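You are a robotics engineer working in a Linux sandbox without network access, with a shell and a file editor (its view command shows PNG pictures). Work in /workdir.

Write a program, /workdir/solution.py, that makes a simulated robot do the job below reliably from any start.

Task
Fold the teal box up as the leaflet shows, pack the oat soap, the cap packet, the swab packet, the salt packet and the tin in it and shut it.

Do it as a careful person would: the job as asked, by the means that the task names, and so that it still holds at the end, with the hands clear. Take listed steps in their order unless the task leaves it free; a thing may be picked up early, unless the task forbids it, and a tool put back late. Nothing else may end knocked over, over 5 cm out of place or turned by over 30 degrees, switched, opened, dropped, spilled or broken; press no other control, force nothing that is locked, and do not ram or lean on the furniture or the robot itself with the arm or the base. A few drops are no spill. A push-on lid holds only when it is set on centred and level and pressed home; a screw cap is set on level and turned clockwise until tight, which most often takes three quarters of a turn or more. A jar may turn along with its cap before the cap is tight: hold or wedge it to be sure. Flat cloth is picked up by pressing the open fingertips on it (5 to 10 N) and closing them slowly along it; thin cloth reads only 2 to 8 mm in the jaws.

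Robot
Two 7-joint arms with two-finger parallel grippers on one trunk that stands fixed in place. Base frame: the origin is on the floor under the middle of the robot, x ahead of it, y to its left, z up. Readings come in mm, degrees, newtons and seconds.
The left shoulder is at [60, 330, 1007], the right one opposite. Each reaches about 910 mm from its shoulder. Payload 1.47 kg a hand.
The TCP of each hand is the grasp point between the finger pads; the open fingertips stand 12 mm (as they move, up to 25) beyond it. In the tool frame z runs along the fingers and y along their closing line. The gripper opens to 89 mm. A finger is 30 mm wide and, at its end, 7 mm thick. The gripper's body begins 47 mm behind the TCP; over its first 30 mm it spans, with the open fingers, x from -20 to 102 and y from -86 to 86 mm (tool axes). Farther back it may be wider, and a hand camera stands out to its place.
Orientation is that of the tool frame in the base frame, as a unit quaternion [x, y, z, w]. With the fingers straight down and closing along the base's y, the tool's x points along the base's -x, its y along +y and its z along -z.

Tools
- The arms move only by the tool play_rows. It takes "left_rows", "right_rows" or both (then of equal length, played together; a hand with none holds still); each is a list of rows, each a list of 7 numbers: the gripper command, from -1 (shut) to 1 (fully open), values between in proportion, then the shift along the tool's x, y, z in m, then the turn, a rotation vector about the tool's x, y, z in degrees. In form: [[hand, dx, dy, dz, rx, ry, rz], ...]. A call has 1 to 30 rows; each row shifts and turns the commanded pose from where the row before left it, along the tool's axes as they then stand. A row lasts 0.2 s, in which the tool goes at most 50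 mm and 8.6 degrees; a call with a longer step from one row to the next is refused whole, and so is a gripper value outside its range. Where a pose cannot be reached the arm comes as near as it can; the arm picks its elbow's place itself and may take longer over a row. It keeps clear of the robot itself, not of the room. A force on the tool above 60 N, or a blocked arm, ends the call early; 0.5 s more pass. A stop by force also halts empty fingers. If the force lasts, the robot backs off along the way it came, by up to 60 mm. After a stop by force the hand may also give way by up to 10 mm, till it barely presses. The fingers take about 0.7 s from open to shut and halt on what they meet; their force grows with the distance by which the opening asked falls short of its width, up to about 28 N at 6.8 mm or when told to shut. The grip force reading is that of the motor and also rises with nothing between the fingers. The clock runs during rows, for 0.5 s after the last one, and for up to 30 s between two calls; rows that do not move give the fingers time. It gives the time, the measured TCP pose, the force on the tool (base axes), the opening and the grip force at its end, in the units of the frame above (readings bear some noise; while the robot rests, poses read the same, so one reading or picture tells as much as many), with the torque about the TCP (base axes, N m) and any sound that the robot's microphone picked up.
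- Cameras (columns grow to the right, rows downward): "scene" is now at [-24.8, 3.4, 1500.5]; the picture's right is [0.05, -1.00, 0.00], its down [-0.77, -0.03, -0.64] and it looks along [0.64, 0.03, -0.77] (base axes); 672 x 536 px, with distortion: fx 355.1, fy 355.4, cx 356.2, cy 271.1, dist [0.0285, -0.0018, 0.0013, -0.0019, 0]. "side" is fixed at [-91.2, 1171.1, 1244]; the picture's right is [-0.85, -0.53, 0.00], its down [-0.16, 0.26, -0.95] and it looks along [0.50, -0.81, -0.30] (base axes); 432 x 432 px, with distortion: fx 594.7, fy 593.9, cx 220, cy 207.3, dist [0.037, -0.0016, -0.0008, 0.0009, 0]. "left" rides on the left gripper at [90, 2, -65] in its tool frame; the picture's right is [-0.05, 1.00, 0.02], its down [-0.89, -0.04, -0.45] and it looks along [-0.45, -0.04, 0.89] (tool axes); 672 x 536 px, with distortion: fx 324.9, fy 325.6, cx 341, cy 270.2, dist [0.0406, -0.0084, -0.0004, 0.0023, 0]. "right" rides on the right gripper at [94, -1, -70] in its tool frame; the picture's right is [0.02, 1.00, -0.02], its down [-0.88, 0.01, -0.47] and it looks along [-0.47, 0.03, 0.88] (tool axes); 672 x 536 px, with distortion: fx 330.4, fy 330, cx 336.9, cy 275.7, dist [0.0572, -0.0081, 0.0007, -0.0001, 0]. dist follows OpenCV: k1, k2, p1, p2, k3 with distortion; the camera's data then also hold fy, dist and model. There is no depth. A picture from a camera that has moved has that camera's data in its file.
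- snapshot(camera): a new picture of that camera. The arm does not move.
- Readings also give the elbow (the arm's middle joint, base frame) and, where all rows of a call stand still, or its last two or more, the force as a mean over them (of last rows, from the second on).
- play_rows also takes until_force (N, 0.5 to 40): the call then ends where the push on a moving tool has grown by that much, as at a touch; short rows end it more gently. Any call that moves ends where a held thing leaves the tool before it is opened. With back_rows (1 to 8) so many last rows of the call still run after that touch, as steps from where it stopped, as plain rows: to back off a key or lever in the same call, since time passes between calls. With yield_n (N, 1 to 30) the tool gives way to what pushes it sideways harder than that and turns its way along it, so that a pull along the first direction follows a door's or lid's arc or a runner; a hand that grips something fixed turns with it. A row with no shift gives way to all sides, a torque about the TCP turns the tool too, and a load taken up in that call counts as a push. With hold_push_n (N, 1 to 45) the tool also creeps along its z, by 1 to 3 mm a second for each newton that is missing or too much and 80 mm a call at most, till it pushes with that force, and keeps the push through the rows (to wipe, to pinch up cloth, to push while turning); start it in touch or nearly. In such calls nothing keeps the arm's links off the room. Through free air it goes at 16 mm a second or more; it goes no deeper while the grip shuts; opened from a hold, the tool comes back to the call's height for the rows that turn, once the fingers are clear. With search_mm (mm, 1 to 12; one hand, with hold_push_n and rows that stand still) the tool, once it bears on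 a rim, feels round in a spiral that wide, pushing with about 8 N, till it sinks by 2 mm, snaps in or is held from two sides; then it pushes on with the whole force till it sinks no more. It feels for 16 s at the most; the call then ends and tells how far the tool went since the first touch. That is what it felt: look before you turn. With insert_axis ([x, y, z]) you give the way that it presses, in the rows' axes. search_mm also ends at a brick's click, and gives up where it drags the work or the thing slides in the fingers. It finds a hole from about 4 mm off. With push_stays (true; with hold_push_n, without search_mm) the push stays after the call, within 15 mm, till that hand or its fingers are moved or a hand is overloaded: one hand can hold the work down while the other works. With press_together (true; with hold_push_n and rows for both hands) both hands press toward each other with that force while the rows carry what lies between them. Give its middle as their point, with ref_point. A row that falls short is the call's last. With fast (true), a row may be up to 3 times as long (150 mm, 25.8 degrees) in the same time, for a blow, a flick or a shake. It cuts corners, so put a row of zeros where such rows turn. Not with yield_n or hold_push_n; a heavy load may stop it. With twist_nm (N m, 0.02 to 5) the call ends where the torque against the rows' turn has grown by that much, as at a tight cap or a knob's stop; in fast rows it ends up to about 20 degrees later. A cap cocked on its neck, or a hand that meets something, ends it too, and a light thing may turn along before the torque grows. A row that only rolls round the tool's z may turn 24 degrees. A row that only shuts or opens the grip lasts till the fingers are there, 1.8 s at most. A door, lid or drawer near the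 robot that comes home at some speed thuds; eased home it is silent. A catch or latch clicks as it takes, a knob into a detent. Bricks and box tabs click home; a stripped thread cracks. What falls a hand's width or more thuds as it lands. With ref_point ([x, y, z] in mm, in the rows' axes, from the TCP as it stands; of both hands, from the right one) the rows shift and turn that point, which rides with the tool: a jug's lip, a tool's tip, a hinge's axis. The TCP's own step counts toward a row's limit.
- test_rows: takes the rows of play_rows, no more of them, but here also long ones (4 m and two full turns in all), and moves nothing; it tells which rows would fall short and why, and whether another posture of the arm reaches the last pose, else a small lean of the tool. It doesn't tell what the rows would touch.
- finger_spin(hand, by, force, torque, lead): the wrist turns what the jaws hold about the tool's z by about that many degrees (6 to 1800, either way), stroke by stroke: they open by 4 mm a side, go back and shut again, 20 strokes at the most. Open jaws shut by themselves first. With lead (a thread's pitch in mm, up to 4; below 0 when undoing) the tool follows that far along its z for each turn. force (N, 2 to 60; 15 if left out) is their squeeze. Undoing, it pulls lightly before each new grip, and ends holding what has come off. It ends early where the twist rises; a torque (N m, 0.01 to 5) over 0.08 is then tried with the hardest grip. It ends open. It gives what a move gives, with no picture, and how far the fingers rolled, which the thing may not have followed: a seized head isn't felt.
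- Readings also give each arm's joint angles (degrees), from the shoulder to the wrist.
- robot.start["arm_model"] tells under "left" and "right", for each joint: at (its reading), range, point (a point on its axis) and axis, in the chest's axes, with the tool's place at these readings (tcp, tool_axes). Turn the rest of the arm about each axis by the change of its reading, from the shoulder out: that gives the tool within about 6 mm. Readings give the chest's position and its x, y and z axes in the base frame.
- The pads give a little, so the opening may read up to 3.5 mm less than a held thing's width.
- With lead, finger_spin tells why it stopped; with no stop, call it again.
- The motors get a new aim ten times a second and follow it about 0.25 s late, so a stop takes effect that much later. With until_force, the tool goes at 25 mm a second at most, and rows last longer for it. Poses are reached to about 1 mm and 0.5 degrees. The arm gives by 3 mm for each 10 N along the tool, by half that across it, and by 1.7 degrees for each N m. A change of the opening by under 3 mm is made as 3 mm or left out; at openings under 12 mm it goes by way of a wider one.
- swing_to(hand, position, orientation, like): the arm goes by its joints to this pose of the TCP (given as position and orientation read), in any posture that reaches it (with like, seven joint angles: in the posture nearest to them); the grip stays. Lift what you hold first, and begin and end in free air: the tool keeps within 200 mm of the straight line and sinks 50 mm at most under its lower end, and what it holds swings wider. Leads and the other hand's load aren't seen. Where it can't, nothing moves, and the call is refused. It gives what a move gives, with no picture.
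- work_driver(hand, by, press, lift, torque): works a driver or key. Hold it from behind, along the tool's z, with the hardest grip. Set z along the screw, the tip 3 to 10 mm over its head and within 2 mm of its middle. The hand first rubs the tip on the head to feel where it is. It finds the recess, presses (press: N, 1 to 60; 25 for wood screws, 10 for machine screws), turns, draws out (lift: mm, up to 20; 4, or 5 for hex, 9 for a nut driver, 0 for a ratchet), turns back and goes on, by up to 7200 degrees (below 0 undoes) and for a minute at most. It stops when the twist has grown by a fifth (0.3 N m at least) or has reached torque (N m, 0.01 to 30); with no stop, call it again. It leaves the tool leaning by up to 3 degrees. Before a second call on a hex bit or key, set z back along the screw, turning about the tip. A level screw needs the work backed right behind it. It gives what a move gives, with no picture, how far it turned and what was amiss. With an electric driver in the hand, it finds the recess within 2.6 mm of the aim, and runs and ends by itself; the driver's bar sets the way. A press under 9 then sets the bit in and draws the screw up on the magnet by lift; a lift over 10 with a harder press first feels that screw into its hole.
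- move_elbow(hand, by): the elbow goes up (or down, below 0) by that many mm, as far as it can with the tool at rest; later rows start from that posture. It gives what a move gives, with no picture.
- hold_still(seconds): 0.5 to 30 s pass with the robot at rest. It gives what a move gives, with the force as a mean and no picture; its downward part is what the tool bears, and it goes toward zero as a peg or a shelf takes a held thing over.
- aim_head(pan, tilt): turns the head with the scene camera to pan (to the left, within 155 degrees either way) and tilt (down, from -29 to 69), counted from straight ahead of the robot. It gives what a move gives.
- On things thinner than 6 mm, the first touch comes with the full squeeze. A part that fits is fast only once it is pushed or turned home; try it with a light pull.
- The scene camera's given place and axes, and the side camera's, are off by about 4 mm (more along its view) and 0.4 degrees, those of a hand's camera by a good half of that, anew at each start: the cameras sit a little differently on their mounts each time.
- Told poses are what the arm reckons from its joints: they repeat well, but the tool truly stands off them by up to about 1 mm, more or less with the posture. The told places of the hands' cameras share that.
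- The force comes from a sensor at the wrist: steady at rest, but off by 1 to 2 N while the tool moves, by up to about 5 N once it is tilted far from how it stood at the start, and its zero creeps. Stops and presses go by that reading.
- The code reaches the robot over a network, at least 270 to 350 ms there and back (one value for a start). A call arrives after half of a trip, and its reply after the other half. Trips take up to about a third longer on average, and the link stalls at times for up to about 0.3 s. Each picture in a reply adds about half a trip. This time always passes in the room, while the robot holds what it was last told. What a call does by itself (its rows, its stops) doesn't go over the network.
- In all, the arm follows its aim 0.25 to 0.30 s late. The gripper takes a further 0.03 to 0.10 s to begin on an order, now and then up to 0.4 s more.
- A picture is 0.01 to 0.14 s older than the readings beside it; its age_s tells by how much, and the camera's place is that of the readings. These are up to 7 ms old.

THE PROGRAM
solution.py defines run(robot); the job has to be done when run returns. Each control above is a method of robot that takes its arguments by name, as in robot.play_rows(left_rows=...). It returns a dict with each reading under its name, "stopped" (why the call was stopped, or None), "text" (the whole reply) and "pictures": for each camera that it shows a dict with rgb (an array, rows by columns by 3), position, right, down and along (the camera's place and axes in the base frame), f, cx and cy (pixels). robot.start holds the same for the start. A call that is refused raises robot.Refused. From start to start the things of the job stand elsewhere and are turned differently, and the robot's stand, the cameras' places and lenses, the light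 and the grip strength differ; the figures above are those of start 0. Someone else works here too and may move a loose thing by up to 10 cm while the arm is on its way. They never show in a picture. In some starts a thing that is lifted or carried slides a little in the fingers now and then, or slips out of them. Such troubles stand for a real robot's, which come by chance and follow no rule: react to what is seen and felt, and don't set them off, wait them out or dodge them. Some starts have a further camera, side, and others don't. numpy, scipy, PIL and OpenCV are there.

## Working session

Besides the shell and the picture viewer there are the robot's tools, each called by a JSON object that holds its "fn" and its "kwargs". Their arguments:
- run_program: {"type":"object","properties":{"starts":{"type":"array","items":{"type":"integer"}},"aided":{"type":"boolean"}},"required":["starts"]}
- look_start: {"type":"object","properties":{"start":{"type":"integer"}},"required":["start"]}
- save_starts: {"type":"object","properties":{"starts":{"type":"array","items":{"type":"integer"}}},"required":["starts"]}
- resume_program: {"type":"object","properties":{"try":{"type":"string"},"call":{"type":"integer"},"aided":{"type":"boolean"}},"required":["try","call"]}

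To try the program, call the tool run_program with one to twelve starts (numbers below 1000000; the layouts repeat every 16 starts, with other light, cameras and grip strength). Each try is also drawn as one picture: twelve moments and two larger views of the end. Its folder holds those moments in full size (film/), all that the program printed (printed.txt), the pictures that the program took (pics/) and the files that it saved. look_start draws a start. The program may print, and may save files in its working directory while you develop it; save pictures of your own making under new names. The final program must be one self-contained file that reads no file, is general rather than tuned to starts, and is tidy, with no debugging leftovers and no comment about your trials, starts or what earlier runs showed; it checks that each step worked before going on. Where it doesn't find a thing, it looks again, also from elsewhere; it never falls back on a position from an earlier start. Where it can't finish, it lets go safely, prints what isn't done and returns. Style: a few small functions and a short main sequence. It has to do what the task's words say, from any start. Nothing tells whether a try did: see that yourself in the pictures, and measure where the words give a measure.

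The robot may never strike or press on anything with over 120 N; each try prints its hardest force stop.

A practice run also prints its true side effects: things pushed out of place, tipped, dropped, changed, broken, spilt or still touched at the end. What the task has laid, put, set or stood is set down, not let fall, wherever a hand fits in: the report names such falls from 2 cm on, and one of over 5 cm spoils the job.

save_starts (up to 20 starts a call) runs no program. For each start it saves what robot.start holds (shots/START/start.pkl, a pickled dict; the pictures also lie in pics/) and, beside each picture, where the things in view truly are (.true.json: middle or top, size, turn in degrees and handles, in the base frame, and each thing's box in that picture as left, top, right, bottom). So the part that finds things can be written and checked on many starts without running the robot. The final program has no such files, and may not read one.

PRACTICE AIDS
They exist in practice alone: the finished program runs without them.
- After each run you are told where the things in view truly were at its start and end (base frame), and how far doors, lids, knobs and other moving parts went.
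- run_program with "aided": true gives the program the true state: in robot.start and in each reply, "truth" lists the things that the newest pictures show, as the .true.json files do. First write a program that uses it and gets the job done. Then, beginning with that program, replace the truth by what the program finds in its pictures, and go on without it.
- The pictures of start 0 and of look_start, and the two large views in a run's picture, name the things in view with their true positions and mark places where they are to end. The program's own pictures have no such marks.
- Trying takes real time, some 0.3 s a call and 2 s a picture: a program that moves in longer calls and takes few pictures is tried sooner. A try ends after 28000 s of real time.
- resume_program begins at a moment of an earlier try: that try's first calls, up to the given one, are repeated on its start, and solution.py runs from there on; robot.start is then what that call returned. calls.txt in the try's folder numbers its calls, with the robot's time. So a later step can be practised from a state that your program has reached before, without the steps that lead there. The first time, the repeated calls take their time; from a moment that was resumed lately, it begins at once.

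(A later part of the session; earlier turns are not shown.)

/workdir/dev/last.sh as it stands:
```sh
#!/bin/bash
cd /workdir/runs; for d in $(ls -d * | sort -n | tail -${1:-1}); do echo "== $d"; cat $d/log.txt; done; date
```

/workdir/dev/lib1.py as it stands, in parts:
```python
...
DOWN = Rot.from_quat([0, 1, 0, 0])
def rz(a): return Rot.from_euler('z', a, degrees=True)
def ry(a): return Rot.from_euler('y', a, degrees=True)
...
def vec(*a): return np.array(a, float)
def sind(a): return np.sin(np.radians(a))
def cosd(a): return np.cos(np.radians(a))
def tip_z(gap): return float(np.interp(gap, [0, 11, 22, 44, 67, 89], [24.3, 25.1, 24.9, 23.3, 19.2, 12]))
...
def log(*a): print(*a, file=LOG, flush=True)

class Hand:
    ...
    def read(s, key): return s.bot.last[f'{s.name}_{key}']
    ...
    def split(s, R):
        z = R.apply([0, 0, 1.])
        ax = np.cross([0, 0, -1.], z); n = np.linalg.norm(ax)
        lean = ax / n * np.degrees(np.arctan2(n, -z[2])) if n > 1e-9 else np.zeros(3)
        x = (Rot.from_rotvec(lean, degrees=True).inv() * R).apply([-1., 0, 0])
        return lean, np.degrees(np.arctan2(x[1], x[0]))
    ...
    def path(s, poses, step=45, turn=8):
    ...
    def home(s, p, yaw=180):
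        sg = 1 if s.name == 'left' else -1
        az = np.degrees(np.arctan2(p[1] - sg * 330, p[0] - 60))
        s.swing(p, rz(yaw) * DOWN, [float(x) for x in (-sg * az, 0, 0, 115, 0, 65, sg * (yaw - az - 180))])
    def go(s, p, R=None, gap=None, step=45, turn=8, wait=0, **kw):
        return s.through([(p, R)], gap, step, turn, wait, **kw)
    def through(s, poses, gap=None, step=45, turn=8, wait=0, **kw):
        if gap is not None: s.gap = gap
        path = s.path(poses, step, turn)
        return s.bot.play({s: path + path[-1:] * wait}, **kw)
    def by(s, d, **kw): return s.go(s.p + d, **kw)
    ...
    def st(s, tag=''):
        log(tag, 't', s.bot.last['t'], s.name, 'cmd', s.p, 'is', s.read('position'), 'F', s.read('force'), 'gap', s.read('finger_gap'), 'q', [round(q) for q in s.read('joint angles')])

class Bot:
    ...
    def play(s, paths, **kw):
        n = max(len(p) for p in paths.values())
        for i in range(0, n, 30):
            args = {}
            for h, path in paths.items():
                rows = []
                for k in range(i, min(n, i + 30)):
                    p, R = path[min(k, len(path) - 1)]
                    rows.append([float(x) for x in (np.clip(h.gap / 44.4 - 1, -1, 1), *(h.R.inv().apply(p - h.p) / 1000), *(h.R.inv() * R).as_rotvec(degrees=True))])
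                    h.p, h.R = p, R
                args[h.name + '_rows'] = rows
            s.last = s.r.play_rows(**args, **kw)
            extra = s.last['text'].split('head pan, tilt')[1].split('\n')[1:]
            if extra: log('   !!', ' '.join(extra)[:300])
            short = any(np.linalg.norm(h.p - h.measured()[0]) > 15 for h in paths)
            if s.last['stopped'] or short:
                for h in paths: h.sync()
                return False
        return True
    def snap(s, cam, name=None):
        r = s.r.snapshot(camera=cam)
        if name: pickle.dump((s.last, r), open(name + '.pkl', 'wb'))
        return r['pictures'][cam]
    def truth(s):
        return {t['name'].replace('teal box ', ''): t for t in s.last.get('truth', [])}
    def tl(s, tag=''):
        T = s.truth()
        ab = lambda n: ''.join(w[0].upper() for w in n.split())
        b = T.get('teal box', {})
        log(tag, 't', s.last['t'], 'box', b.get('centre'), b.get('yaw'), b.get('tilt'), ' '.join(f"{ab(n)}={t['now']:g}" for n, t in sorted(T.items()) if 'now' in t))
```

View /workdir/tmp/a.png

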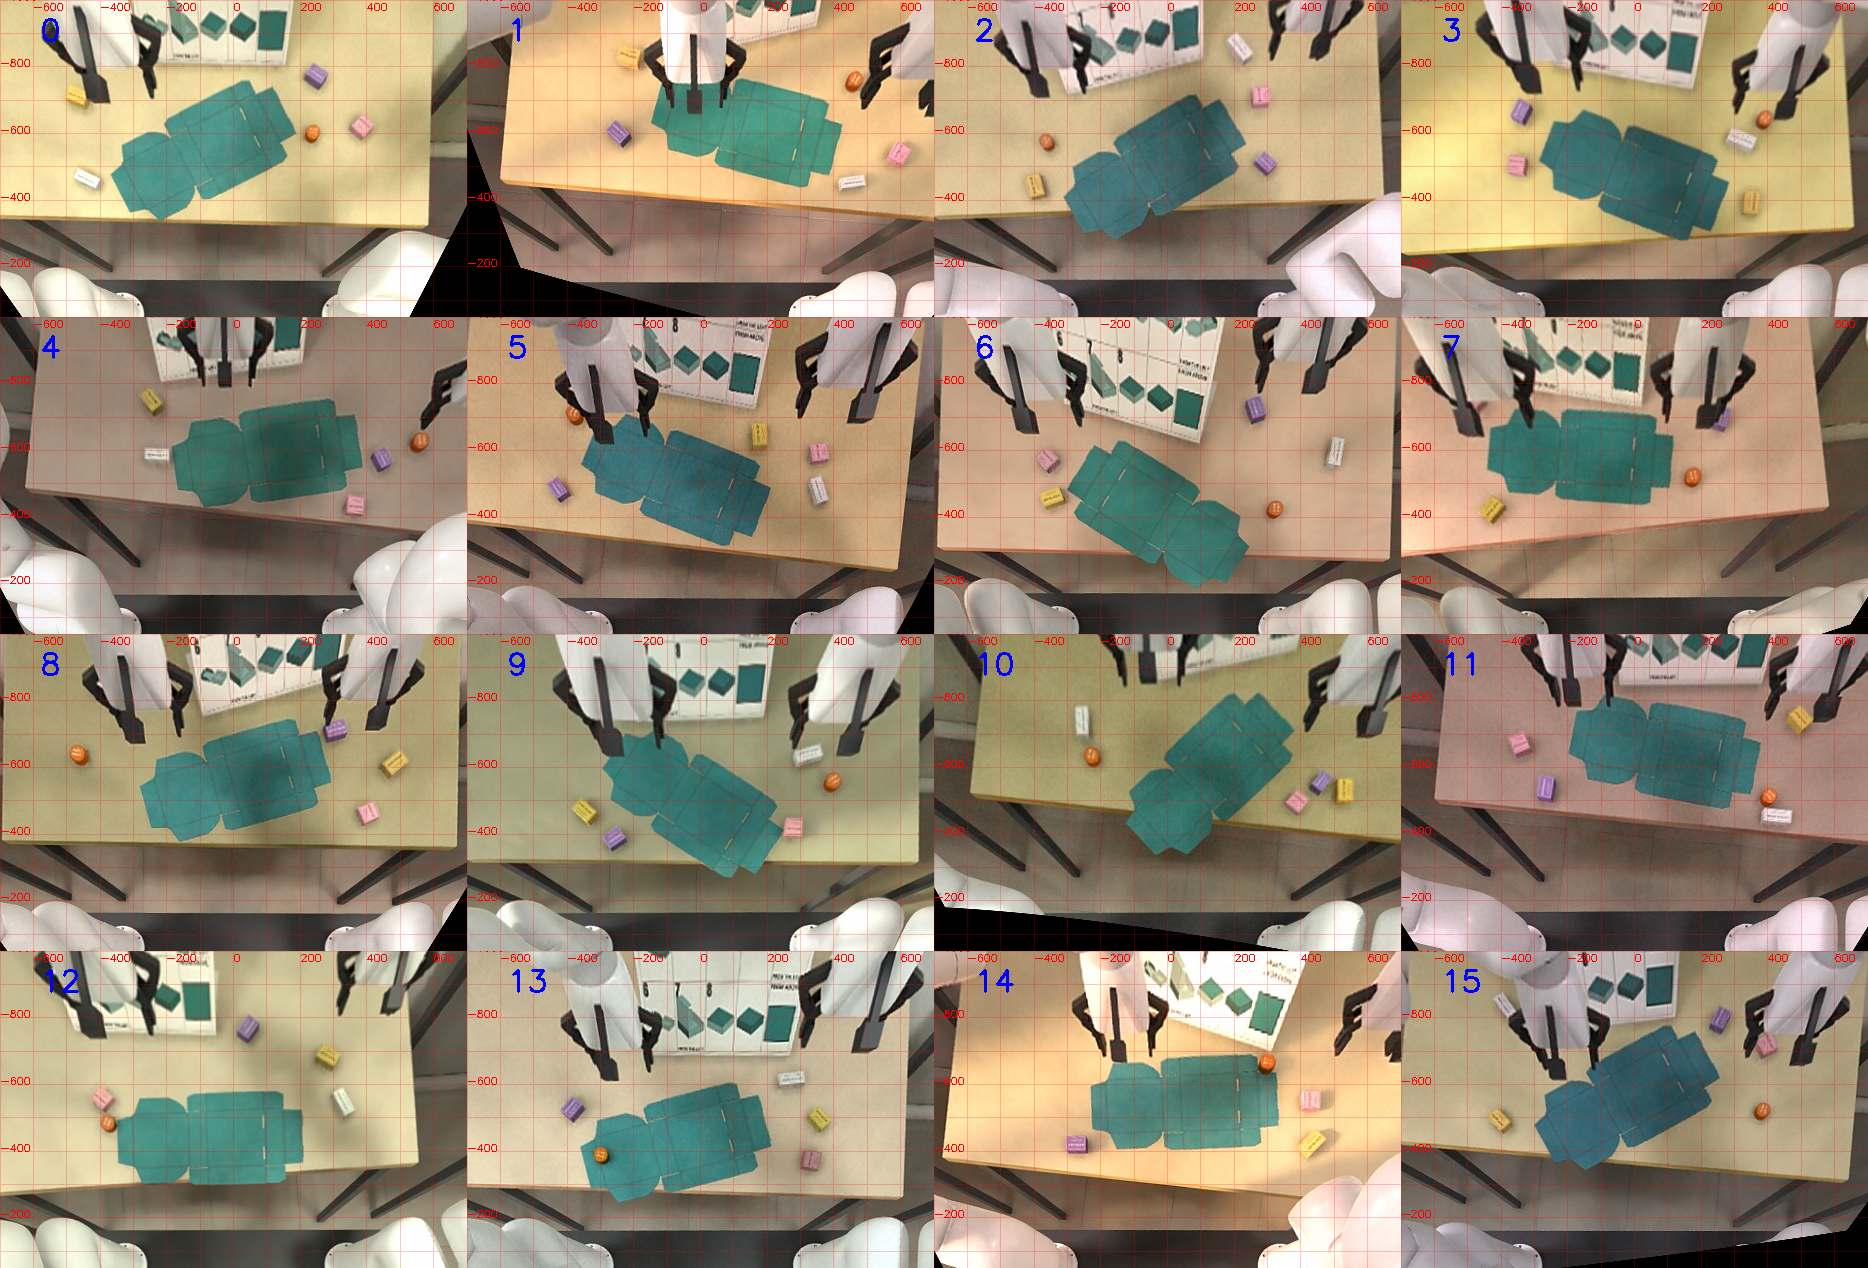

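```bash
cd /workdir/dev; cat > e4.py <<'EOF'
def frame(b):
    T = b.truth(); t = T['inside']
    ax = [np.degrees(np.arctan2(v['axis'][1], v['axis'][0])) for v in T.values() if 'axis' in v and abs(v['axis'][2]) < .01]
    return vec(*t['top']) - [0, 0, 1], rz(t['yaw'])
def run(robot):
    b = Bot(robot); L, R = b.L, b.R
    c, B = frame(b)
    P = lambda x, y, z: c + B.apply([x, y, z])
    L.home([450, 250, 980], 150); R.home([400, -250, 980], 330); L.st(); R.st()
    RL = B * rz(180) * DOWN
    L.go(P(55, 20, 150), RL, gap=70); L.st()
    L.go(P(55, 20, 35), RL); L.st()
    L.go(P(55, 20, 10), step=3, until_force=3); L.by([0, 0, -3], wait=2); L.st('hold'); b.tl()
    L.by([-30, 0, 0], step=10, wait=2); L.st('drag'); b.tl()
    L.by([0, 0, -3], wait=2)
    c, B = frame(b)
    def pose(a, back=0):
        th = 40 if a < 100 else 40 - (a - 100) * .4
        RR = B * ry(-th) * DOWN
        if a < 50:
            tip = vec(-83.4 - 53 * cosd(a) + 18 * sind(th), -20, 53 * sind(a) - 18 * cosd(th))
        else:
            tip = vec(-83.4 - 35 * cosd(a), -20, 35 * sind(a))
        tip += (1 + back) * vec(-sind(a), 0, -cosd(a))
        return P(*tip) - RR.apply([-15, 0, tip_z(30)]), RR
    p, RR = pose(-10)
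    R.go(p + [-40, 0, 100], RR, gap=30); R.st()
    R.through([(p + [-40, 0, 0], RR), (p, RR)], wait=3, step=20); R.st(); b.tl()
    a0 = -10
    for a in (15, 30, 60, 90, 110, 130, 150):
        R.through([pose(x) for x in np.linspace(a0, a, 2 + (a - a0) // 8)], wait=3); R.st(a); b.tl()
        if a in (30, 90, 150): b.snap('scene'); b.snap('left')
        a0 = max(-10, a - 70)
        R.through([pose(x) for x in np.linspace(a, a0, 8)], wait=3); R.st(a0); b.tl()
        if a in (90, 130):
            for s in (3, 10):
                b.last = robot.hold_still(seconds=s); b.tl()
EOF
cat lib1.py e4.py > ../solution.py
```

```text
(no output)
```

{"fn": "run_program", "kwargs": {"starts": [12], "aided": true}}

```text
start 12: the program ran to its end; ended at 91 s after 36 calls; force stops 0; side effects: guest box is still touched; picture: runs/006_start12/film.png
truly, at the start (base frame, mm): teal box middle [436.0, -2.0, 747.0], turned 2.0 degrees; oat soap middle [665.0, -271.0, 756.0], turned 60.0 degrees; teal box inside top [436.0, -1.0, 748.0], turned 2.0 degrees; cap packet middle [547.0, 392.0, 755.0], turned 48.0 degrees; swab packet middle [532.0, -316.0, 755.0], turned 29.0 degrees; salt packet middle [751.0, -38.0, 755.0], turned 144.0 degrees; tin middle [474.0, 375.0, 755.0], turned 161.0 degrees; teal box inner wall middle [440.0, -175.0, 747.0], turned to -0.0 degrees (shut 90.0, open 0.0); teal box right front ear middle [549.0, -113.0, 747.0], turned to -0.0 degrees (shut 90.0, open 0.0); teal box wall top middle [440.0, -146.0, 747.0], turned to -0.0 degrees (shut 90.0, open 0.0); teal box front wall middle [439.0, -116.0, 747.0], turned to -0.0 degrees (shut 90.0, open 0.0); teal box lid middle [430.0, 222.0, 747.0], turned to 0.0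 degrees (shut 90.0, open 0.0); teal box back wall middle [433.0, 112.0, 747.0], turned to -0.0 degrees (shut 90.0, open 0.0); teal box left lid wing middle [328.0, 224.0, 747.0], turned to 0.0 degrees (shut 90.0, open 0.0); teal box right lid wing middle [531.0, 229.0, 747.0], turned to 0.0 degrees (shut 90.0, open 0.0); teal box right side middle [546.0, 1.0, 747.0], turned to -0.0 degrees (shut 90.0, open 0.0)
truly, at the end (base frame, mm): teal box middle [415.0, -4.0, 747.0], turned 2.0 degrees; oat soap middle [665.0, -271.0, 756.0], turned 60.0 degrees; teal box inside top [414.0, -3.0, 748.0], turned 2.0 degrees; cap packet middle [547.0, 392.0, 755.0], turned 48.0 degrees; swab packet middle [532.0, -316.0, 755.0], turned 29.0 degrees; salt packet middle [751.0, -38.0, 755.0], turned 144.0 degrees; tin middle [474.0, 375.0, 755.0], turned 161.0 degrees; teal box left side middle [304.0, -7.0, 746.0], turned to -1.4 degrees (shut 90.0, open 0.0); teal box right side middle [525.0, -1.0, 747.0], turned to 0.9 degrees (shut 90.0, open 0.0); teal box back wall middle [412.0, 110.0, 747.0], turned to 0.0 degrees (shut 90.0, open 0.0); teal box left front ear middle [307.0, -121.0, 746.0], turned to -0.0 degrees (shut 90.0, open 0.0); teal box right back ear middle [522.0, 113.0, 747.0], turned to 0.2 degrees (shut 90.0, open 0.0); teal box left back ear middle [301.0, 107.0, 747.0], turned to 0.7 degrees (shut 90.0, open 0.0); teal box front wall middle [418.0, -118.0, 747.0], turned to 0.0 degrees (shut 90.0, open 0.0); teal box right front ear middle [528.0, -115.0, 747.0], turned to 0.0 degrees (shut 90.0, open 0.0); teal box wall top middle [418.0, -147.0, 747.0], turned to -0.0 degrees (shut 90.0, open 0.0)
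truly, parts that move: teal box inner wall turns from 90 (shut) to 0 (open) degrees: -0 at the start, -0 to -0 on the way, 0 at the end; teal box right front ear turns from 90 (shut) to 0 (open) degrees: -0 at the start, -0 to -0 on the way, 0 at the end; teal box wall top turns from 90 (shut) to 0 (open) degrees: -0 at the start, -0 to -0 on the way, -0 at the end; teal box front wall turns from 90 (shut) to 0 (open) degrees: -0 at the start, -0 to -0 on the way, 0 at the end; teal box lid turns from 90 (shut) to 0 (open) degrees: 0 at the start, 0 to 0 on the way, 0 at the end; teal box back wall turns from 90 (shut) to 0 (open) degrees: -0 at the start, -0 to 0.2 on the way, 0 at the end; teal box left lid wing turns from 90 (shut) to 0 (open) degrees: 0 at the start, 0 to 0 on the way, 0 at the end; teal box right lid wing turns from 90 (shut) to 0 (open) degrees: 0 at the start, 0 to 0 on the way, 0 at the end
```

```bash
/workdir/dev/last.sh
```

```text
== 006_start12
 t 9.1 left cmd [450.1 250.1 980.2] is [450.1, 250.1, 980.2] F [0.2, 0.0, -0.1] gap 88.8 q [13, -14, -1, 130, 0, 65, -18]
 t 9.1 right cmd [ 400.4 -250.3  980.1] is [400.4, -250.3, 980.1] F [0.0, 0.1, 0.1] gap 88.8 q [17, -24, -3, 138, -2, 66, -136]
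 t 11.2 left cmd [490.3  20.9 897. ] is [490.9, 20.9, 896.6] F [0.4, -0.2, 0.0] gap 70.0 q [25, 16, 12, 109, -4, 55, 41]
 t 12.6 left cmd [490.3  20.9 782. ] is [490.3, 20.9, 781.3] F [0.0, -0.5, -0.1] gap 70.0 q [26, 27, 10, 114, -7, 39, 43]
   !! stopped in row 8 (left hand): the force on the tool changed by as much as was asked; the commanded pose now lies on the row's line, as far along as the tool got
hold t 16.5 left cmd [490.8  20.9 763.6] is [490.7, 20.7, 766.2] F [-1.6, 0.9, 5.5] gap 70.4 q [26, 29, 10, 114, -8, 37, 43]
 t 16.5 box [436.0, -2.0, 747.0] 1.0 0 BW=0 FW=0 IW=-0 LBE=0 LS=0 RBE=0 RFE=0 RS=0 WT=-0
drag t 18.4 left cmd [460.8  20.9 763.6] is [462.4, 20.6, 766.2] F [1.9, 0.6, 4.6] gap 70.4 q [28, 26, 10, 120, -8, 35, 45]
 t 18.4 box [415.0, -3.0, 747.0] 1.0 0 BW=0 FW=0 IW=0 LBE=0 LS=0 RBE=0 RFE=0 RS=0 WT=0
 t 22.4 right cmd [224.4 -24.6 832. ] is [224.5, -24.1, 831.9] F [-0.3, 0.1, -0.1] gap 29.6 q [8, -34, 76, 162, -19, 22, -80]
 t 24.1 right cmd [223.7 -24.3 755.6] is [223.7, -24.3, 755.6] F [0.2, 0.1, 0.4] gap 29.6 q [-18, -39, 106, 161, -22, 8, -68]
 t 24.1 box [415.0, -3.0, 747.0] 1.0 0 BW=0 FW=0 LBE=0 LFE=0 LS=0 RBE=0 RFE=0 RS=0 WT=-0
15 t 25.1 right cmd [223.6 -24.4 755.9] is [223.6, -24.4, 755.9] F [0.2, 0.1, 0.2] gap 29.6 q [-18, -39, 106, 161, -22, 8, -68]
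 t 25.1 box [415.0, -3.0, 747.0] 1.0 0 BW=0 FW=0 LBE=0 LFE=0 LS=0 RBE=0 RFE=0 RS=0 WT=-0
-10 t 26.3 right cmd [238.5 -24.5 755.6] is [238.5, -24.5, 755.6] F [0.2, -0.1, 0.2] gap 29.6 q [-22, -40, 106, 160, -23, 5, -70]
 t 26.3 box [415.0, -3.0, 747.0] 1.0 0 BW=0 FW=0 LBE=0 LFE=0 LS=0 RBE=0 RFE=0 RS=0 WT=-0
30 t 27.4 right cmd [238.5 -24.6 755.6] is [238.5, -24.6, 755.6] F [0.0, 0.0, 0.2] gap 29.6 q [-22, -40, 106, 161, -23, 5, -70]
 t 27.4 box [415.0, -3.0, 747.0] 1.0 0 BW=0 FW=0 LBE=0 LFE=0 LS=0 RBE=0 RFE=0 RS=0 WT=-0
-10 t 30.3 right cmd [265.5 -24.4 756.7] is [265.5, -24.4, 756.7] F [-0.2, -0.3, 4.0] gap 30.0 q [-29, -41, 106, 160, -24, 1, -71]
 t 30.3 box [415.0, -3.0, 748.0] 1.0 1 BW=0.2 FW=0 LBE=0.6 LFE=-0 LS=-15.8 RBE=0.2 RFE=0 RS=0.9 WT=0
60 t 31.3 right cmd [265.5 -24.4 756.7] is [265.5, -24.4, 756.7] F [-0.2, -0.4, 3.9] gap 30.0 q [-29, -41, 106, 160, -24, 1, -71]
 t 31.3 box [415.0, -3.0, 748.0] 1.0 1 BW=0.2 FW=0 LBE=0.7 LFE=-0 LS=-15.8 RBE=0.2 RFE=0 RS=0.9 WT=0
-10 t 33.5 right cmd [265.2 -25.3 757.1] is [265.2, -25.3, 757.1] F [-0.3, -0.3, 3.6] gap 30.0 q [-28, -41, 106, 160, -25, 2, -71]
 t 33.5 box [414.0, -3.0, 748.0] 2.0 1 BW=0.1 FW=0 LBE=0.7 LFE=-0 LS=-15.2 RBE=0.2 RFE=0 RS=0.9 WT=0
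90 t 34.6 right cmd [264.8 -24.9 756.4] is [264.8, -24.9, 756.4] F [-1.3, -0.1, 3.6] gap 29.6 q [-28, -41, 106, 160, -25, 1, -71]
 t 34.6 box [414.0, -3.0, 748.0] 2.0 1 BW=0.1 FW=0 LBE=0.7 LFE=-0 LS=-15.7 RBE=0.2 RFE=0 RS=0.9 WT=0
20 t 38.9 right cmd [266.3 -24.6 759.4] is [266.6, -24.5, 758.9] F [-1.0, -0.3, 3.0] gap 29.6 q [-28, -41, 106, 160, -26, 2, -71]
 t 38.9 box [414.0, -3.0, 748.0] 2.0 1 BW=0.1 FW=0 LBE=0.7 LFE=-0 LS=-14.5 RBE=0.2 RFE=0 RS=0.9 WT=0
 t 42.7 box [414.0, -3.0, 748.0] 2.0 1 BW=0.1 FW=0 LBE=0.7 LFE=-0 LS=-14.5 RBE=0.2 RFE=0 RS=0.9 WT=0
 t 53.5 box [414.0, -4.0, 748.0] 2.0 1 BW=0.1 FW=0 LBE=0.7 LFE=-0 LS=-14.5 RBE=0.2 RFE=0 RS=0.9 WT=-0
110 t 57.6 right cmd [316.6 -23.7 791.1] is [317.1, -23.4, 790.8] F [0.1, 0.1, 0.3] gap 29.6 q [-35, -32, 98, 157, -30, 3, -83]
 t 57.6 box [414.0, -4.0, 747.0] 2.0 0 BW=0 FW=0 LBE=0.7 LFE=-0 LS=-1.5 RBE=0.2 RFE=0 RS=0.9 WT=-0
40 t 60.7 right cmd [275.2 -24.4 775.5] is [276.0, -24.3, 774.6] F [0.3, 0.1, 0.8] gap 29.6 q [-26, -38, 101, 160, -26, 4, -74]
 t 60.7 box [414.0, -4.0, 747.0] 2.0 0 BW=0 FW=0 LBE=0.7 LFE=-0 LS=-2.5 RBE=0.2 RFE=0 RS=0.9 WT=-0
130 t 64.7 right cmd [329.  -23.5 788.9] is [329.3, -23.4, 788.2] F [0.1, -0.2, 0.2] gap 29.6 q [-48, -20, 103, 153, -32, 8, -91]
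 t 64.7 box [414.0, -4.0, 747.0] 2.0 0 BW=0 FW=0 LBE=0.7 LFE=-0 LS=-1.5 RBE=0.2 RFE=0 RS=0.9 WT=-0
60 t 67.8 right cmd [286.5 -24.2 785.8] is [287.2, -23.7, 785.6] F [0.1, 0.2, 0.4] gap 29.6 q [-26, -37, 98, 159, -29, 4, -76]
 t 67.8 box [414.0, -4.0, 747.0] 2.0 0 BW=0 FW=0 LBE=0.7 LFE=-0 LS=-1.4 RBE=0.2 RFE=0 RS=0.9 WT=-0
 t 71.6 box [414.0, -4.0, 747.0] 2.0 0 BW=0 FW=0 LBE=0.7 LFE=-0 LS=-1.4 RBE=0.2 RFE=0 RS=0.9 WT=-0
 t 82.4 box [414.0, -4.0, 747.0] 2.0 0 BW=0 FW=0 LBE=0.7 LFE=-0 LS=-1.4 RBE=0.2 RFE=0 RS=0.9 WT=-0
150 t 86.5 right cmd [339.4 -23.3 783.1] is [340.2, -22.7, 782.8] F [0.1, -0.1, 0.1] gap 29.6 q [-70, -13, 121, 150, -25, 12, -104]
 t 86.5 box [414.0, -4.0, 747.0] 2.0 0 BW=0 FW=0 LBE=0.7 LFE=-0 LS=-1.4 RBE=0.2 RFE=0 RS=0.9 WT=-0
80 t 90.8 right cmd [297.8 -24.  790.3] is [298.7, -23.4, 789.8] F [0.0, -0.3, -0.2] gap 29.6 q [-29, -36, 97, 158, -35, 4, -73]
 t 90.8 box [415.0, -4.0, 747.0] 2.0 0 BW=0 FW=0 LBE=0.7 LFE=-0 LS=-1.4 RBE=0.2 RFE=0 RS=0.9 WT=-0
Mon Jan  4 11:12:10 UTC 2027
```

```bash
cd /workdir/dev; python3 - <<'EOF'
s=open('lib1.py').read()
s=s.replace("""extra = s.last['text'].split('head pan, tilt')[1].split('\\n')[1:]""","""extra = [l for l in s.last['text'].split('\\n') if not l.startswith(('t:', 'left_', 'right_', 'chest', 'head pan')) and 'joints allow' not in l]""")
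open('lib1.py','w').write(s)
s=open('e4.py').read()
s=s.replace("R.home([400, -250, 980], 330)","R.home([400, -250, 980], 180)").replace("B * ry(-th) * DOWN","B * ry(-th) * rz(180) * DOWN").replace("[-15, 0, tip","[15, 0, tip")
s=s.replace("th = 40 if a < 100 else 40 - (a - 100) * .4","th = 40 if a < 100 else 40 - (a - 100) * .2")
open('e4.py','w').write(s)
EOF
cat lib1.py e4.py > ../solution.py
```

```text
(no output)
```

{"fn": "run_program", "kwargs": {"starts": [12], "aided": true}}

```text
start 12: the program ran to its end; ended at 106 s after 36 calls; force stops 0; side effects: guest box is still touched; picture: runs/007_start12/film.png
truly, at the start (base frame, mm): teal box middle [436.0, -2.0, 747.0], turned 2.0 degrees; oat soap middle [665.0, -271.0, 756.0], turned 60.0 degrees; teal box inside top [436.0, -1.0, 748.0], turned 2.0 degrees; cap packet middle [547.0, 392.0, 755.0], turned 48.0 degrees; swab packet middle [532.0, -316.0, 755.0], turned 29.0 degrees; salt packet middle [751.0, -38.0, 755.0], turned 144.0 degrees; tin middle [474.0, 375.0, 755.0], turned 161.0 degrees; teal box inner wall middle [440.0, -175.0, 747.0], turned to -0.0 degrees (shut 90.0, open 0.0); teal box right front ear middle [549.0, -113.0, 747.0], turned to -0.0 degrees (shut 90.0, open 0.0); teal box wall top middle [440.0, -146.0, 747.0], turned to -0.0 degrees (shut 90.0, open 0.0); teal box front wall middle [439.0, -116.0, 747.0], turned to -0.0 degrees (shut 90.0, open 0.0); teal box lid middle [430.0, 222.0, 747.0], turned to 0.0 degrees (shut 90.0, open 0.0); teal box back wall middle [433.0, 112.0, 747.0], turned to -0.0 degrees (shut 90.0, open 0.0); teal box left lid wing middle [328.0, 224.0, 747.0], turned to 0.0 degrees (shut 90.0, open 0.0);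 teal box right lid wing middle [531.0, 229.0, 747.0], turned to 0.0 degrees (shut 90.0, open 0.0); teal box right side middle [546.0, 1.0, 747.0], turned to -0.0 degrees (shut 90.0, open 0.0)
truly, at the end (base frame, mm): teal box middle [416.0, -3.0, 747.0], turned 1.0 degrees; oat soap middle [665.0, -271.0, 756.0], turned 60.0 degrees; teal box inside top [415.0, -2.0, 748.0], turned 1.0 degrees; cap packet middle [547.0, 392.0, 755.0], turned 48.0 degrees; swab packet middle [532.0, -316.0, 755.0], turned 29.0 degrees; salt packet middle [751.0, -38.0, 755.0], turned 144.0 degrees; tin middle [474.0, 375.0, 755.0], turned 161.0 degrees; teal box left side middle [327.0, -5.0, 773.0], turned to 79.8 degrees (shut 90.0, open 0.0); teal box right side middle [526.0, -1.0, 747.0], turned to 0.0 degrees (shut 90.0, open 0.0); teal box left front ear middle [328.0, -119.0, 773.0], turned to -2.8 degrees (shut 90.0, open 0.0); teal box back wall middle [413.0, 111.0, 747.0], turned to 0.0 degrees (shut 90.0, open 0.0); teal box right back ear middle [524.0, 112.0, 747.0], turned to 0.0 degrees (shut 90.0, open 0.0); teal box left back ear middle [324.0, 108.0, 773.0], turned to -2.7 degrees (shut 90.0, open 0.0); teal box front wall middle [418.0, -118.0, 747.0], turned to -0.0 degrees (shut 90.0, open 0.0); teal box right front ear middle [528.0, -115.0, 747.0], turned to -0.0 degrees (shut 90.0, open 0.0); teal box wall top middle [418.0, -147.0, 747.0], turned to -0.0 degrees (shut 90.0, open 0.0)
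truly, parts that move: teal box inner wall turns from 90 (shut) to 0 (open) degrees: -0 at the start, -0 to -0 on the way, 0 at the end; teal box right front ear turns from 90 (shut) to 0 (open) degrees: -0 at the start, -0 to -0 on the way, -0 at the end; teal box wall top turns from 90 (shut) to 0 (open) degrees: -0 at the start, -0 to -0 on the way, -0 at the end; teal box front wall turns from 90 (shut) to 0 (open) degrees: -0 at the start, -0 to -0 on the way, -0 at the end; teal box lid turns from 90 (shut) to 0 (open) degrees: 0 at the start, 0 to 0 on the way, 0 at the end; teal box back wall turns from 90 (shut) to 0 (open) degrees: -0 at the start, -0 to -0 on the way, 0 at the end; teal box left lid wing turns from 90 (shut) to 0 (open) degrees: 0 at the start, 0 to 0 on the way, 0 at the end; teal box right lid wing turns from 90 (shut) to 0 (open) degrees: 0 at the start, 0 to 0 on the way, 0 at the end
```

```bash
/workdir/dev/last.sh | cut -c1-260 | sed 's/cmd.*is/is/'
```

```text
== 007_start12
 t 10.1 left is [450.1, 250.1, 980.1] F [0.1, -0.1, 0.0] gap 88.8 q [13, -14, -1, 130, 0, 65, -18]
 t 10.1 right is [400.0, -250.0, 979.8] F [0.0, 0.1, 0.3] gap 88.8 q [13, -24, 0, 138, 0, 66, 13]
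 t 12.4 left is [490.7, 20.8, 896.5] F [0.0, 0.1, -0.4] gap 70.0 q [25, 16, 12, 109, -4, 55, 41]
 t 14.0 left is [491.1, 20.7, 781.4] F [0.3, -0.3, -0.1] gap 70.0 q [26, 27, 10, 114, -7, 40, 43]
   !! stopped in row 7 (left hand): the force on the tool changed by as much as was asked; the commanded pose now lies on the row's line, as far along as the tool got
hold t 17.8 left is [491.2, 20.5, 766.2] F [-1.7, 1.1, 5.3] gap 70.4 q [26, 29, 10, 114, -8, 38, 43]
 t 17.8 box [436.0, -2.0, 747.0] 1.0 0 BW=0 FW=0 IW=-0 LBE=0 LS=0 RBE=0 RFE=0 RS=0 WT=-0
drag t 19.7 left is [461.9, 20.8, 766.5] F [2.1, 0.3, 5.0] gap 70.4 q [28, 26, 10, 120, -8, 35, 45]
 t 19.7 box [414.0, -2.0, 747.0] 1.0 0 BW=0 FW=0 IW=0 LBE=0 LS=0 RBE=0 RFE=0 RS=0 WT=0
 t 23.6 right is [222.9, -23.2, 831.6] F [0.1, 0.2, 0.8] gap 29.6 q [7, -40, 82, 163, -1, 21, 87]
 t 26.5 right is [262.5, -23.6, 732.0] F [0.1, 0.2, 0.1] gap 29.6 q [-32, -46, 118, 159, -2, -2, 94]
 t 26.5 box [415.0, -3.0, 747.0] 1.0 0 BW=0 FW=-0 LBE=0 LFE=0 LS=0 RBE=0 RFE=0 RS=0 WT=0
15 t 29.0 right is [262.9, -23.9, 754.8] F [-1.3, -0.4, -1.9] gap 29.6 q [-27, -43, 111, 160, -2, 1, 92]
 t 29.0 box [415.0, -3.0, 747.0] 1.0 0 BW=0 FW=-0 LBE=0 LFE=0 LS=13.7 RBE=0 RFE=0 RS=0 WT=0
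-10 t 32.1 right is [263.0, -23.5, 731.7] F [0.1, 0.0, 0.3] gap 29.6 q [-32, -46, 118, 159, -1, -2, 94]
 t 32.1 box [415.0, -3.0, 747.0] 1.0 0 BW=0 FW=-0 LBE=0 LFE=0 LS=1 RBE=0 RFE=0 RS=0 WT=0
30 t 35.0 right is [267.5, -23.8, 767.6] F [-3.1, -0.6, -0.7] gap 29.6 q [-25, -42, 107, 161, -2, 3, 90]
 t 35.0 box [415.0, -3.0, 747.0] 1.0 0 BW=0 FW=0 LBE=0 LFE=0 LS=27.5 RBE=0 RFE=0 RS=0 WT=0
-10 t 39.2 right is [262.9, -23.7, 731.9] F [0.2, 0.0, 0.2] gap 29.6 q [-32, -46, 118, 159, -1, -2, 94]
 t 39.2 box [415.0, -3.0, 747.0] 1.0 0 BW=0 FW=-0 LBE=0 LFE=0 LS=11.7 RBE=0 RFE=0 RS=0 WT=0
60 t 42.7 right is [284.3, -23.3, 785.9] F [-2.9, -0.3, -0.5] gap 30.0 q [-24, -40, 102, 160, -3, 4, 85]
 t 42.7 box [415.0, -3.0, 747.0] 1.0 0 BW=0 FW=-0 LBE=0 LFE=0 LS=56.3 RBE=0 RFE=0 RS=0 WT=-0
-10 t 45.7 right is [263.4, -23.7, 732.3] F [0.2, -0.1, 0.4] gap 29.6 q [-32, -46, 118, 159, 0, -2, 93]
 t 45.7 box [415.0, -3.0, 747.0] 1.0 0 BW=0 FW=-0 LBE=0 LFE=0 LS=26.9 RBE=0 RFE=0 RS=0 WT=-0
90 t 50.0 right is [301.6, -22.8, 791.6] F [-2.2, 0.1, 0.8] gap 30.0 q [-27, -40, 101, 160, -3, 2, 83]
 t 50.0 box [416.0, -3.0, 747.0] 1.0 0 BW=0 FW=-0 LBE=0 LFE=0 LS=85.8 RBE=0 RFE=0 RS=0 WT=-0
20 t 54.0 right is [264.5, -23.4, 759.9] F [0.1, -0.2, 0.3] gap 29.6 q [-26, -43, 110, 160, 0, 2, 89]
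 t 54.0 box [416.0, -3.0, 747.0] 1.0 0 BW=0 FW=-0 LBE=0 LFE=0 LS=44.9 RBE=0 RFE=0 RS=0 WT=-0
 t 57.8 box [416.0, -3.0, 747.0] 1.0 0 BW=0 FW=-0 LBE=0 LFE=-0 LS=44.9 RBE=0 RFE=0 RS=0 WT=-0
 t 68.7 box [415.0, -3.0, 747.0] 1.0 0 BW=0 FW=-0 LBE=0 LFE=-0 LS=44.9 RBE=0 RFE=0 RS=0 WT=-0
110 t 72.8 right is [314.2, -22.4, 790.8] F [-2.4, -0.2, 0.0] gap 29.6 q [-32, -38, 102, 159, -4, 1, 80]
 t 72.8 box [415.0, -3.0, 747.0] 1.0 0 BW=0 FW=-0 LBE=0 LFE=-0 LS=106 RBE=0 RFE=0 RS=0 WT=-0
40 t 75.8 right is [273.8, -23.0, 775.8] F [0.0, -0.2, 0.3] gap 29.6 q [-24, -42, 105, 161, 0, 3, 86]
 t 75.8 box [416.0, -3.0, 747.0] 1.0 0 BW=0 FW=-0 LBE=0 LFE=-0 LS=54.7 RBE=0 RFE=0 RS=0 WT=-0
130 t 79.9 right is [325.8, -22.0, 787.2] F [-0.9, 0.0, 2.2] gap 30.0 q [-39, -33, 104, 157, -5, 2, 76]
 t 79.9 box [416.0, -3.0, 747.0] 1.0 0 BW=0 FW=-0 LBE=0 LFE=-0 LS=126.3 RBE=0 RFE=0 RS=0 WT=-0
60 t 83.0 right is [285.3, -23.2, 786.3] F [0.3, 0.1, 0.5] gap 29.6 q [-24, -40, 102, 160, -5, 3, 87]
 t 83.0 box [416.0, -3.0, 747.0] 1.0 0 BW=0 FW=-0 LBE=0 LFE=-0 LS=66.5 RBE=0 RFE=0 RS=0 WT=-0
 t 86.9 box [416.0, -3.0, 747.0] 1.0 0 BW=0 FW=-0 LBE=0 LFE=-0 LS=66.5 RBE=0 RFE=0 RS=0 WT=-0
 t 97.7 box [415.0, -3.0, 747.0] 1.0 0 BW=0 FW=-0 LBE=0 LFE=-0 LS=66.5 RBE=0 RFE=-0 RS=0 WT=-0
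150 t 101.8 right is [334.5, -22.0, 780.7] F [-3.0, -1.5, 5.9] gap 30.0 q [-47, -28, 107, 155, -11, 3, 75]
 t 101.8 box [415.0, -3.0, 747.0] 1.0 0 BW=0 FW=-0 LBE=-14.6 LFE=-14.6 LS=145.2 RBE=0 RFE=-0 RS=0 WT=-0
80 t 105.8 right is [296.2, -23.3, 791.2] F [0.0, -0.1, 0.1] gap 29.6 q [-26, -40, 101, 160, -5, 3, 85]
 t 105.8 box [416.0, -3.0, 747.0] 1.0 0 BW=0 FW=-0 LBE=-2.7 LFE=-2.8 LS=79.8 RBE=0 RFE=-0 RS=0 WT=-0
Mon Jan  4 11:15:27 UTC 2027
```

```bash
cd /workdir
cd dev; cat > e5.py <<'EOF'
Z = vec(0, 0, 1)
class Box:
    def __init__(s, b): s.b = b; s.update()
    def update(s):
        T = s.b.truth(); t = T['inside']
        piv = {'back wall': (0, 86), 'front wall': (0, -88.3), 'left side': (-83.4, -1), 'right side': (83.4, -1)}
        yaw = t['yaw']
        s.c = vec(*t['top']); s.c[2] = TABLE + .8; s.yaw = yaw; s.B = rz(yaw)
    def P(s, *p): return s.c + s.B.apply(np.ravel(p))
    def pose(s, p, R, at=(0, 0, 24.3)):
        return s.P(p) - (s.B * R).apply(at), s.B * R
def tool(yaw, lean=0, to=(1, 0)):
    ax = np.cross(Z, [to[0], to[1], 0]); ax = ax / np.linalg.norm(ax)
    return Rot.from_rotvec(ax * lean, degrees=True) * rz(yaw) * DOWN
def over(h, pose, z=110, gap=None, **kw):
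    p, R = pose; top = TABLE + z + 25
    way = [(vec(*h.p[:2], top), h.R)] if h.p[2] < top - 1 else []
    return h.through(way + [(vec(*p[:2], max(top, p[2])), R), pose], gap=gap, **kw)
def pin(h, X, x, y, R, gap=0, push=5):
    at = (0, 0, tip_z(gap))
    over(h, X.pose((x, y, 14), R, at), gap=gap)
    h.by([0, 0, -25], step=3, until_force=3); h.by([0, 0, -push], wait=1); h.st('pin')
def lift(h, z=110): h.go(vec(*h.p[:2], TABLE + z + 25))
def arc(X, hinge, out, length, R, side, gap, reach=18, floor=None):
    hinge = vec(*hinge, 0); out = vec(*out, 0); up = -R.apply(Z)
    th = np.degrees(np.arctan2(up @ out, up[2]))
    def pose(a, off=0):
        d = out * cosd(a) + Z * sind(a)
        k = hinge + length * d - reach * (up if a < 90 - th else d) + (1 + off) * (out * sind(max(a, 90 - th)) - Z * cosd(max(a, 90 - th)))
        if floor is not None: k[2] = max(k[2], floor)
        return X.pose(k, R, (15 * side, 0, tip_z(gap)))
    return pose
def sweep(h, pose, a0, a1, da=7, **kw):
    return h.through([pose(a) for a in np.linspace(a0, a1, 2 + int(abs(a1 - a0) / da))], **kw)

def start(b, X):
    L, R = b.L, b.R
    L.home([450, 250, 980], 180); R.home([400, -250, 980], 180)
    pin(L, X, 0, 60, tool(180), 70, 4); b.tl()
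    L.go(L.p + [-17, 0, 0], rz(2) * L.R, step=3, wait=2); L.st('drag'); b.tl()
    lift(L); X.update()
def sides(b, X):
    L, R = b.L, b.R
    over(L, X.pose((-100, 150, 110), tool(180)))
    pin(R, X, 104, -30, tool(180, 15, (0, -1)), 0, 5); b.tl()
    hook = arc(X, (83.4, 50), (-1, 0), 220, tool(180, 40, (-1, 0)), 1, 30)
    p, Rr = hook(-3)
    over(L, (p + X.B.apply([-25, 0, 0]), Rr), gap=30); L.go(p); L.st()
    sweep(L, hook, -3, 62, 3, wait=2); L.st(); b.tl('rolled'); b.snap('scene'); b.snap('side')
    sweep(L, hook, 62, -3, 3, wait=2); L.by(X.B.apply([-25, 0, 0])); b.tl('down')
    lift(R); b.tl('free'); X.update()
    over(R, X.pose((150, -30, 110), tool(180)), gap=30)
    pin(L, X, -35, 55, tool(270, 15, (0, 1)), 0, 6)
    far = arc(X, (83.4, -25), (1, 0), 53, tool(180, 10, (1, 0)), -1, 30, reach=16, floor=8)
    over(R, far(25, 6), gap=30); R.st()
    sweep(R, far, 35, 60, wait=2); R.st(); b.tl()
    sweep(R, far, 60, 143, wait=2); R.st(); b.tl(); b.snap('scene'); b.snap('side')
    sweep(R, far, 143, 60); lift(R); b.tl(); X.update()
    hook = arc(X, (-83.4, 30), (-1, 0), 53, tool(180, 35, (-1, 0)), 1, 30, reach=17)
    p, Rr = hook(-10)
    over(L, (p + X.B.apply([-25, 0, 0]), Rr), gap=30)
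    pin(R, X, 30, -55, tool(90, 15, (0, -1)), 0, 6)
    sweep(L, hook, -10, 143, wait=2); L.st(); b.tl(); b.snap('scene'); b.snap('side')
    sweep(L, hook, 143, 60); lift(L); b.tl(); X.update()
def ear(b, X, h, sx, sy):
    hinge = vec(sx * 90, -85.8 if sy < 0 else 83.6, 24)
    Rt = tool(90 if sy < 0 else 270)
    def pose(a):
        d = vec(-sx * sind(a), sy * cosd(a), 0); n = vec(sx * cosd(a), sy * sind(a), 0)
        corner = vec(11 * np.clip(n[0] * 4, -1, 1), 14 * np.clip(n[1] * 4, -1, 1), 0)
        return X.pose(hinge + 36 * d + corner, Rt)
    over(h, pose(-25), gap=0)
    sweep(h, pose, -25, 90, wait=2); h.st(); b.tl()
    sweep(h, pose, 90, 150, wait=2); h.st(); b.tl()
    sweep(h, pose, 150, 172, wait=2); h.st(); b.tl(); b.snap(h.name)
    sweep(h, pose, 172, 70); lift(h); b.tl('ear')
def ears(b, X):
    L, R = b.L, b.R
    for sx in (-1, 1): ear(b, X, L, sx, 1)
    over(R, X.pose((0, -150, 110), tool(90)))
    pin(L, X, 0, 45, tool(270, 12, (0, 1)), 0, 6)
    for sx in (-1, 1): ear(b, X, R, sx, -1)
    b.snap('scene')
TABLE = 746.2
def run(robot):
    b = Bot(robot); X = Box(b)
    for f in (start, sides, ears):
        f(b, X); log('=== done', f.__name__, b.last['t'])
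EOF
cat lib1.py e5.py > ../solution.py
cat > mont.py <<'EOF'
import sys, glob, os, cv2, numpy as np
# mont.py [run|-] cols scale  names...
runs = sorted(glob.glob('/workdir/runs/*'))
d = runs[-1] if sys.argv[1] == '-' else [r for r in runs if os.path.basename(r).startswith(sys.argv[1])][0]
cols, sc = int(sys.argv[2]), float(sys.argv[3])
fs = [f for f in sorted(glob.glob(d + '/pics/*.png')) if not os.path.basename(f).startswith('000')]
if len(sys.argv) > 4: fs = eval('[fs[i] for i in np.r_[%s]]' % sys.argv[4])
ims = []
for f in fs:
    im = cv2.imread(f)
    if 'scene' in f: im = im[130:450, 140:540]
    if 'side' in f: im = im[90:330, 110:410]
    im = cv2.resize(im, (int(672 * sc), int(536 * sc)), interpolation=cv2.INTER_CUBIC)
    cv2.putText(im, os.path.basename(f)[:-4], (5, 15), 0, .5, (0, 0, 255), 1); ims.append(im)
ims += [ims[0] * 0] * (-len(ims) % cols)
cv2.imwrite('/workdir/tmp/a.png', np.vstack([np.hstack(ims[i:i + cols]) for i in range(0, len(ims), cols)]))
print(len(fs))
EOF
sed -i 's/cat $d\/log.txt;/grep -v "changed by as much" $d\/log.txt | cut -c1-330;/' last.sh
```

```text
(no output)
```

{"fn": "run_program", "kwargs": {"starts": [12], "aided": true}}

```text
start 12: the program ran to its end; ended at 183 s after 74 calls; force stops 1, the hardest at 233 N; side effects: guest box is still touched; picture: runs/008_start12/film.png
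truly, at the start (base frame, mm): teal box middle [436.0, -2.0, 747.0], turned 2.0 degrees; oat soap middle [665.0, -271.0, 756.0], turned 60.0 degrees; teal box inside top [436.0, -1.0, 748.0], turned 2.0 degrees; cap packet middle [547.0, 392.0, 755.0], turned 48.0 degrees; swab packet middle [532.0, -316.0, 755.0], turned 29.0 degrees; salt packet middle [751.0, -38.0, 755.0], turned 144.0 degrees; tin middle [474.0, 375.0, 755.0], turned 161.0 degrees; teal box inner wall middle [440.0, -175.0, 747.0], turned to -0.0 degrees (shut 90.0, open 0.0); teal box right front ear middle [549.0, -113.0, 747.0], turned to -0.0 degrees (shut 90.0, open 0.0); teal box wall top middle [440.0, -146.0, 747.0], turned to -0.0 degrees (shut 90.0, open 0.0); teal box front wall middle [439.0, -116.0, 747.0], turned to -0.0 degrees (shut 90.0, open 0.0); teal box lid middle [430.0, 222.0, 747.0], turned to 0.0 degrees (shut 90.0, open 0.0); teal box back wall middle [433.0, 112.0, 747.0], turned to -0.0 degrees (shut 90.0, open 0.0); teal box left lid wing middle [328.0, 224.0, 747.0], turned to 0.0 degrees (shut 90.0, open 0.0); teal box right lid wing middle [531.0, 229.0, 747.0], turned to 0.0 degrees (shut 90.0, open 0.0); teal box right side middle [546.0, 1.0, 747.0], turned to -0.0 degrees (shut 90.0, open 0.0)
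truly, at the end (base frame, mm): teal box middle [479.0, 57.0, 747.0], turned 18.0 degrees; oat soap middle [665.0, -271.0, 756.0], turned 60.0 degrees; teal box inside top [478.0, 58.0, 748.0], turned 18.0 degrees; cap packet middle [547.0, 392.0, 755.0], turned 48.0 degrees; swab packet middle [532.0, -316.0, 755.0], turned 29.0 degrees; salt packet middle [751.0, -38.0, 755.0], turned 144.0 degrees; tin middle [473.0, 391.0, 755.0], turned 155.0 degrees; teal box left side middle [386.0, 27.0, 770.0], turned to 58.4 degrees (shut 90.0, open 0.0); teal box left back ear middle [383.0, 115.0, 785.0], turned to 89.4 degrees (shut 90.0, open 0.0); teal box back wall middle [444.0, 166.0, 748.0], turned to 1.9 degrees (shut 90.0, open 0.0); teal box left front ear middle [420.0, -82.0, 769.0], turned to -1.5 degrees (shut 90.0, open 0.0); teal box front wall middle [514.0, -52.0, 747.0], turned to -0.0 degrees (shut 90.0, open 0.0); teal box inner wall middle [532.0, -107.0, 747.0], turned to 0.0 degrees (shut 90.0, open 0.0); teal box wall top middle [523.0, -80.0, 747.0], turned to 0.0 degrees (shut 90.0, open 0.0); teal box right back ear middle [518.0, 159.0, 783.0], turned to 88.8 degrees (shut 90.0, open 0.0); teal box right side middle [569.0, 86.0, 771.0], turned to 64.6 degrees (shut 90.0, open 0.0)
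truly, parts that move: teal box inner wall turns from 90 (shut) to 0 (open) degrees: -0 at the start, -0 to -0 on the way, 0 at the end; teal box right front ear turns from 90 (shut) to 0 (open) degrees: -0 at the start, -5.2 to 3.1 on the way, -1 at the end; teal box wall top turns from 90 (shut) to 0 (open) degrees: -0 at the start, -0 to -0 on the way, 0 at the end; teal box front wall turns from 90 (shut) to 0 (open) degrees: -0 at the start, -0.1 to 2.4 on the way, -0 at the end; teal box lid turns from 90 (shut) to 0 (open) degrees: 0 at the start, -2 to 0 on the way, -2 at the end; teal box back wall turns from 90 (shut) to 0 (open) degrees: -0 at the start, -0 to 19 on the way, 1.9 at the end; teal box left lid wing turns from 90 (shut) to 0 (open) degrees: 0 at the start, 0 to 0 on the way, -0 at the end; teal box right lid wing turns from 90 (shut) to 0 (open) degrees: 0 at the start, 0 to 1.3 on the way, 1.3 at the end
```

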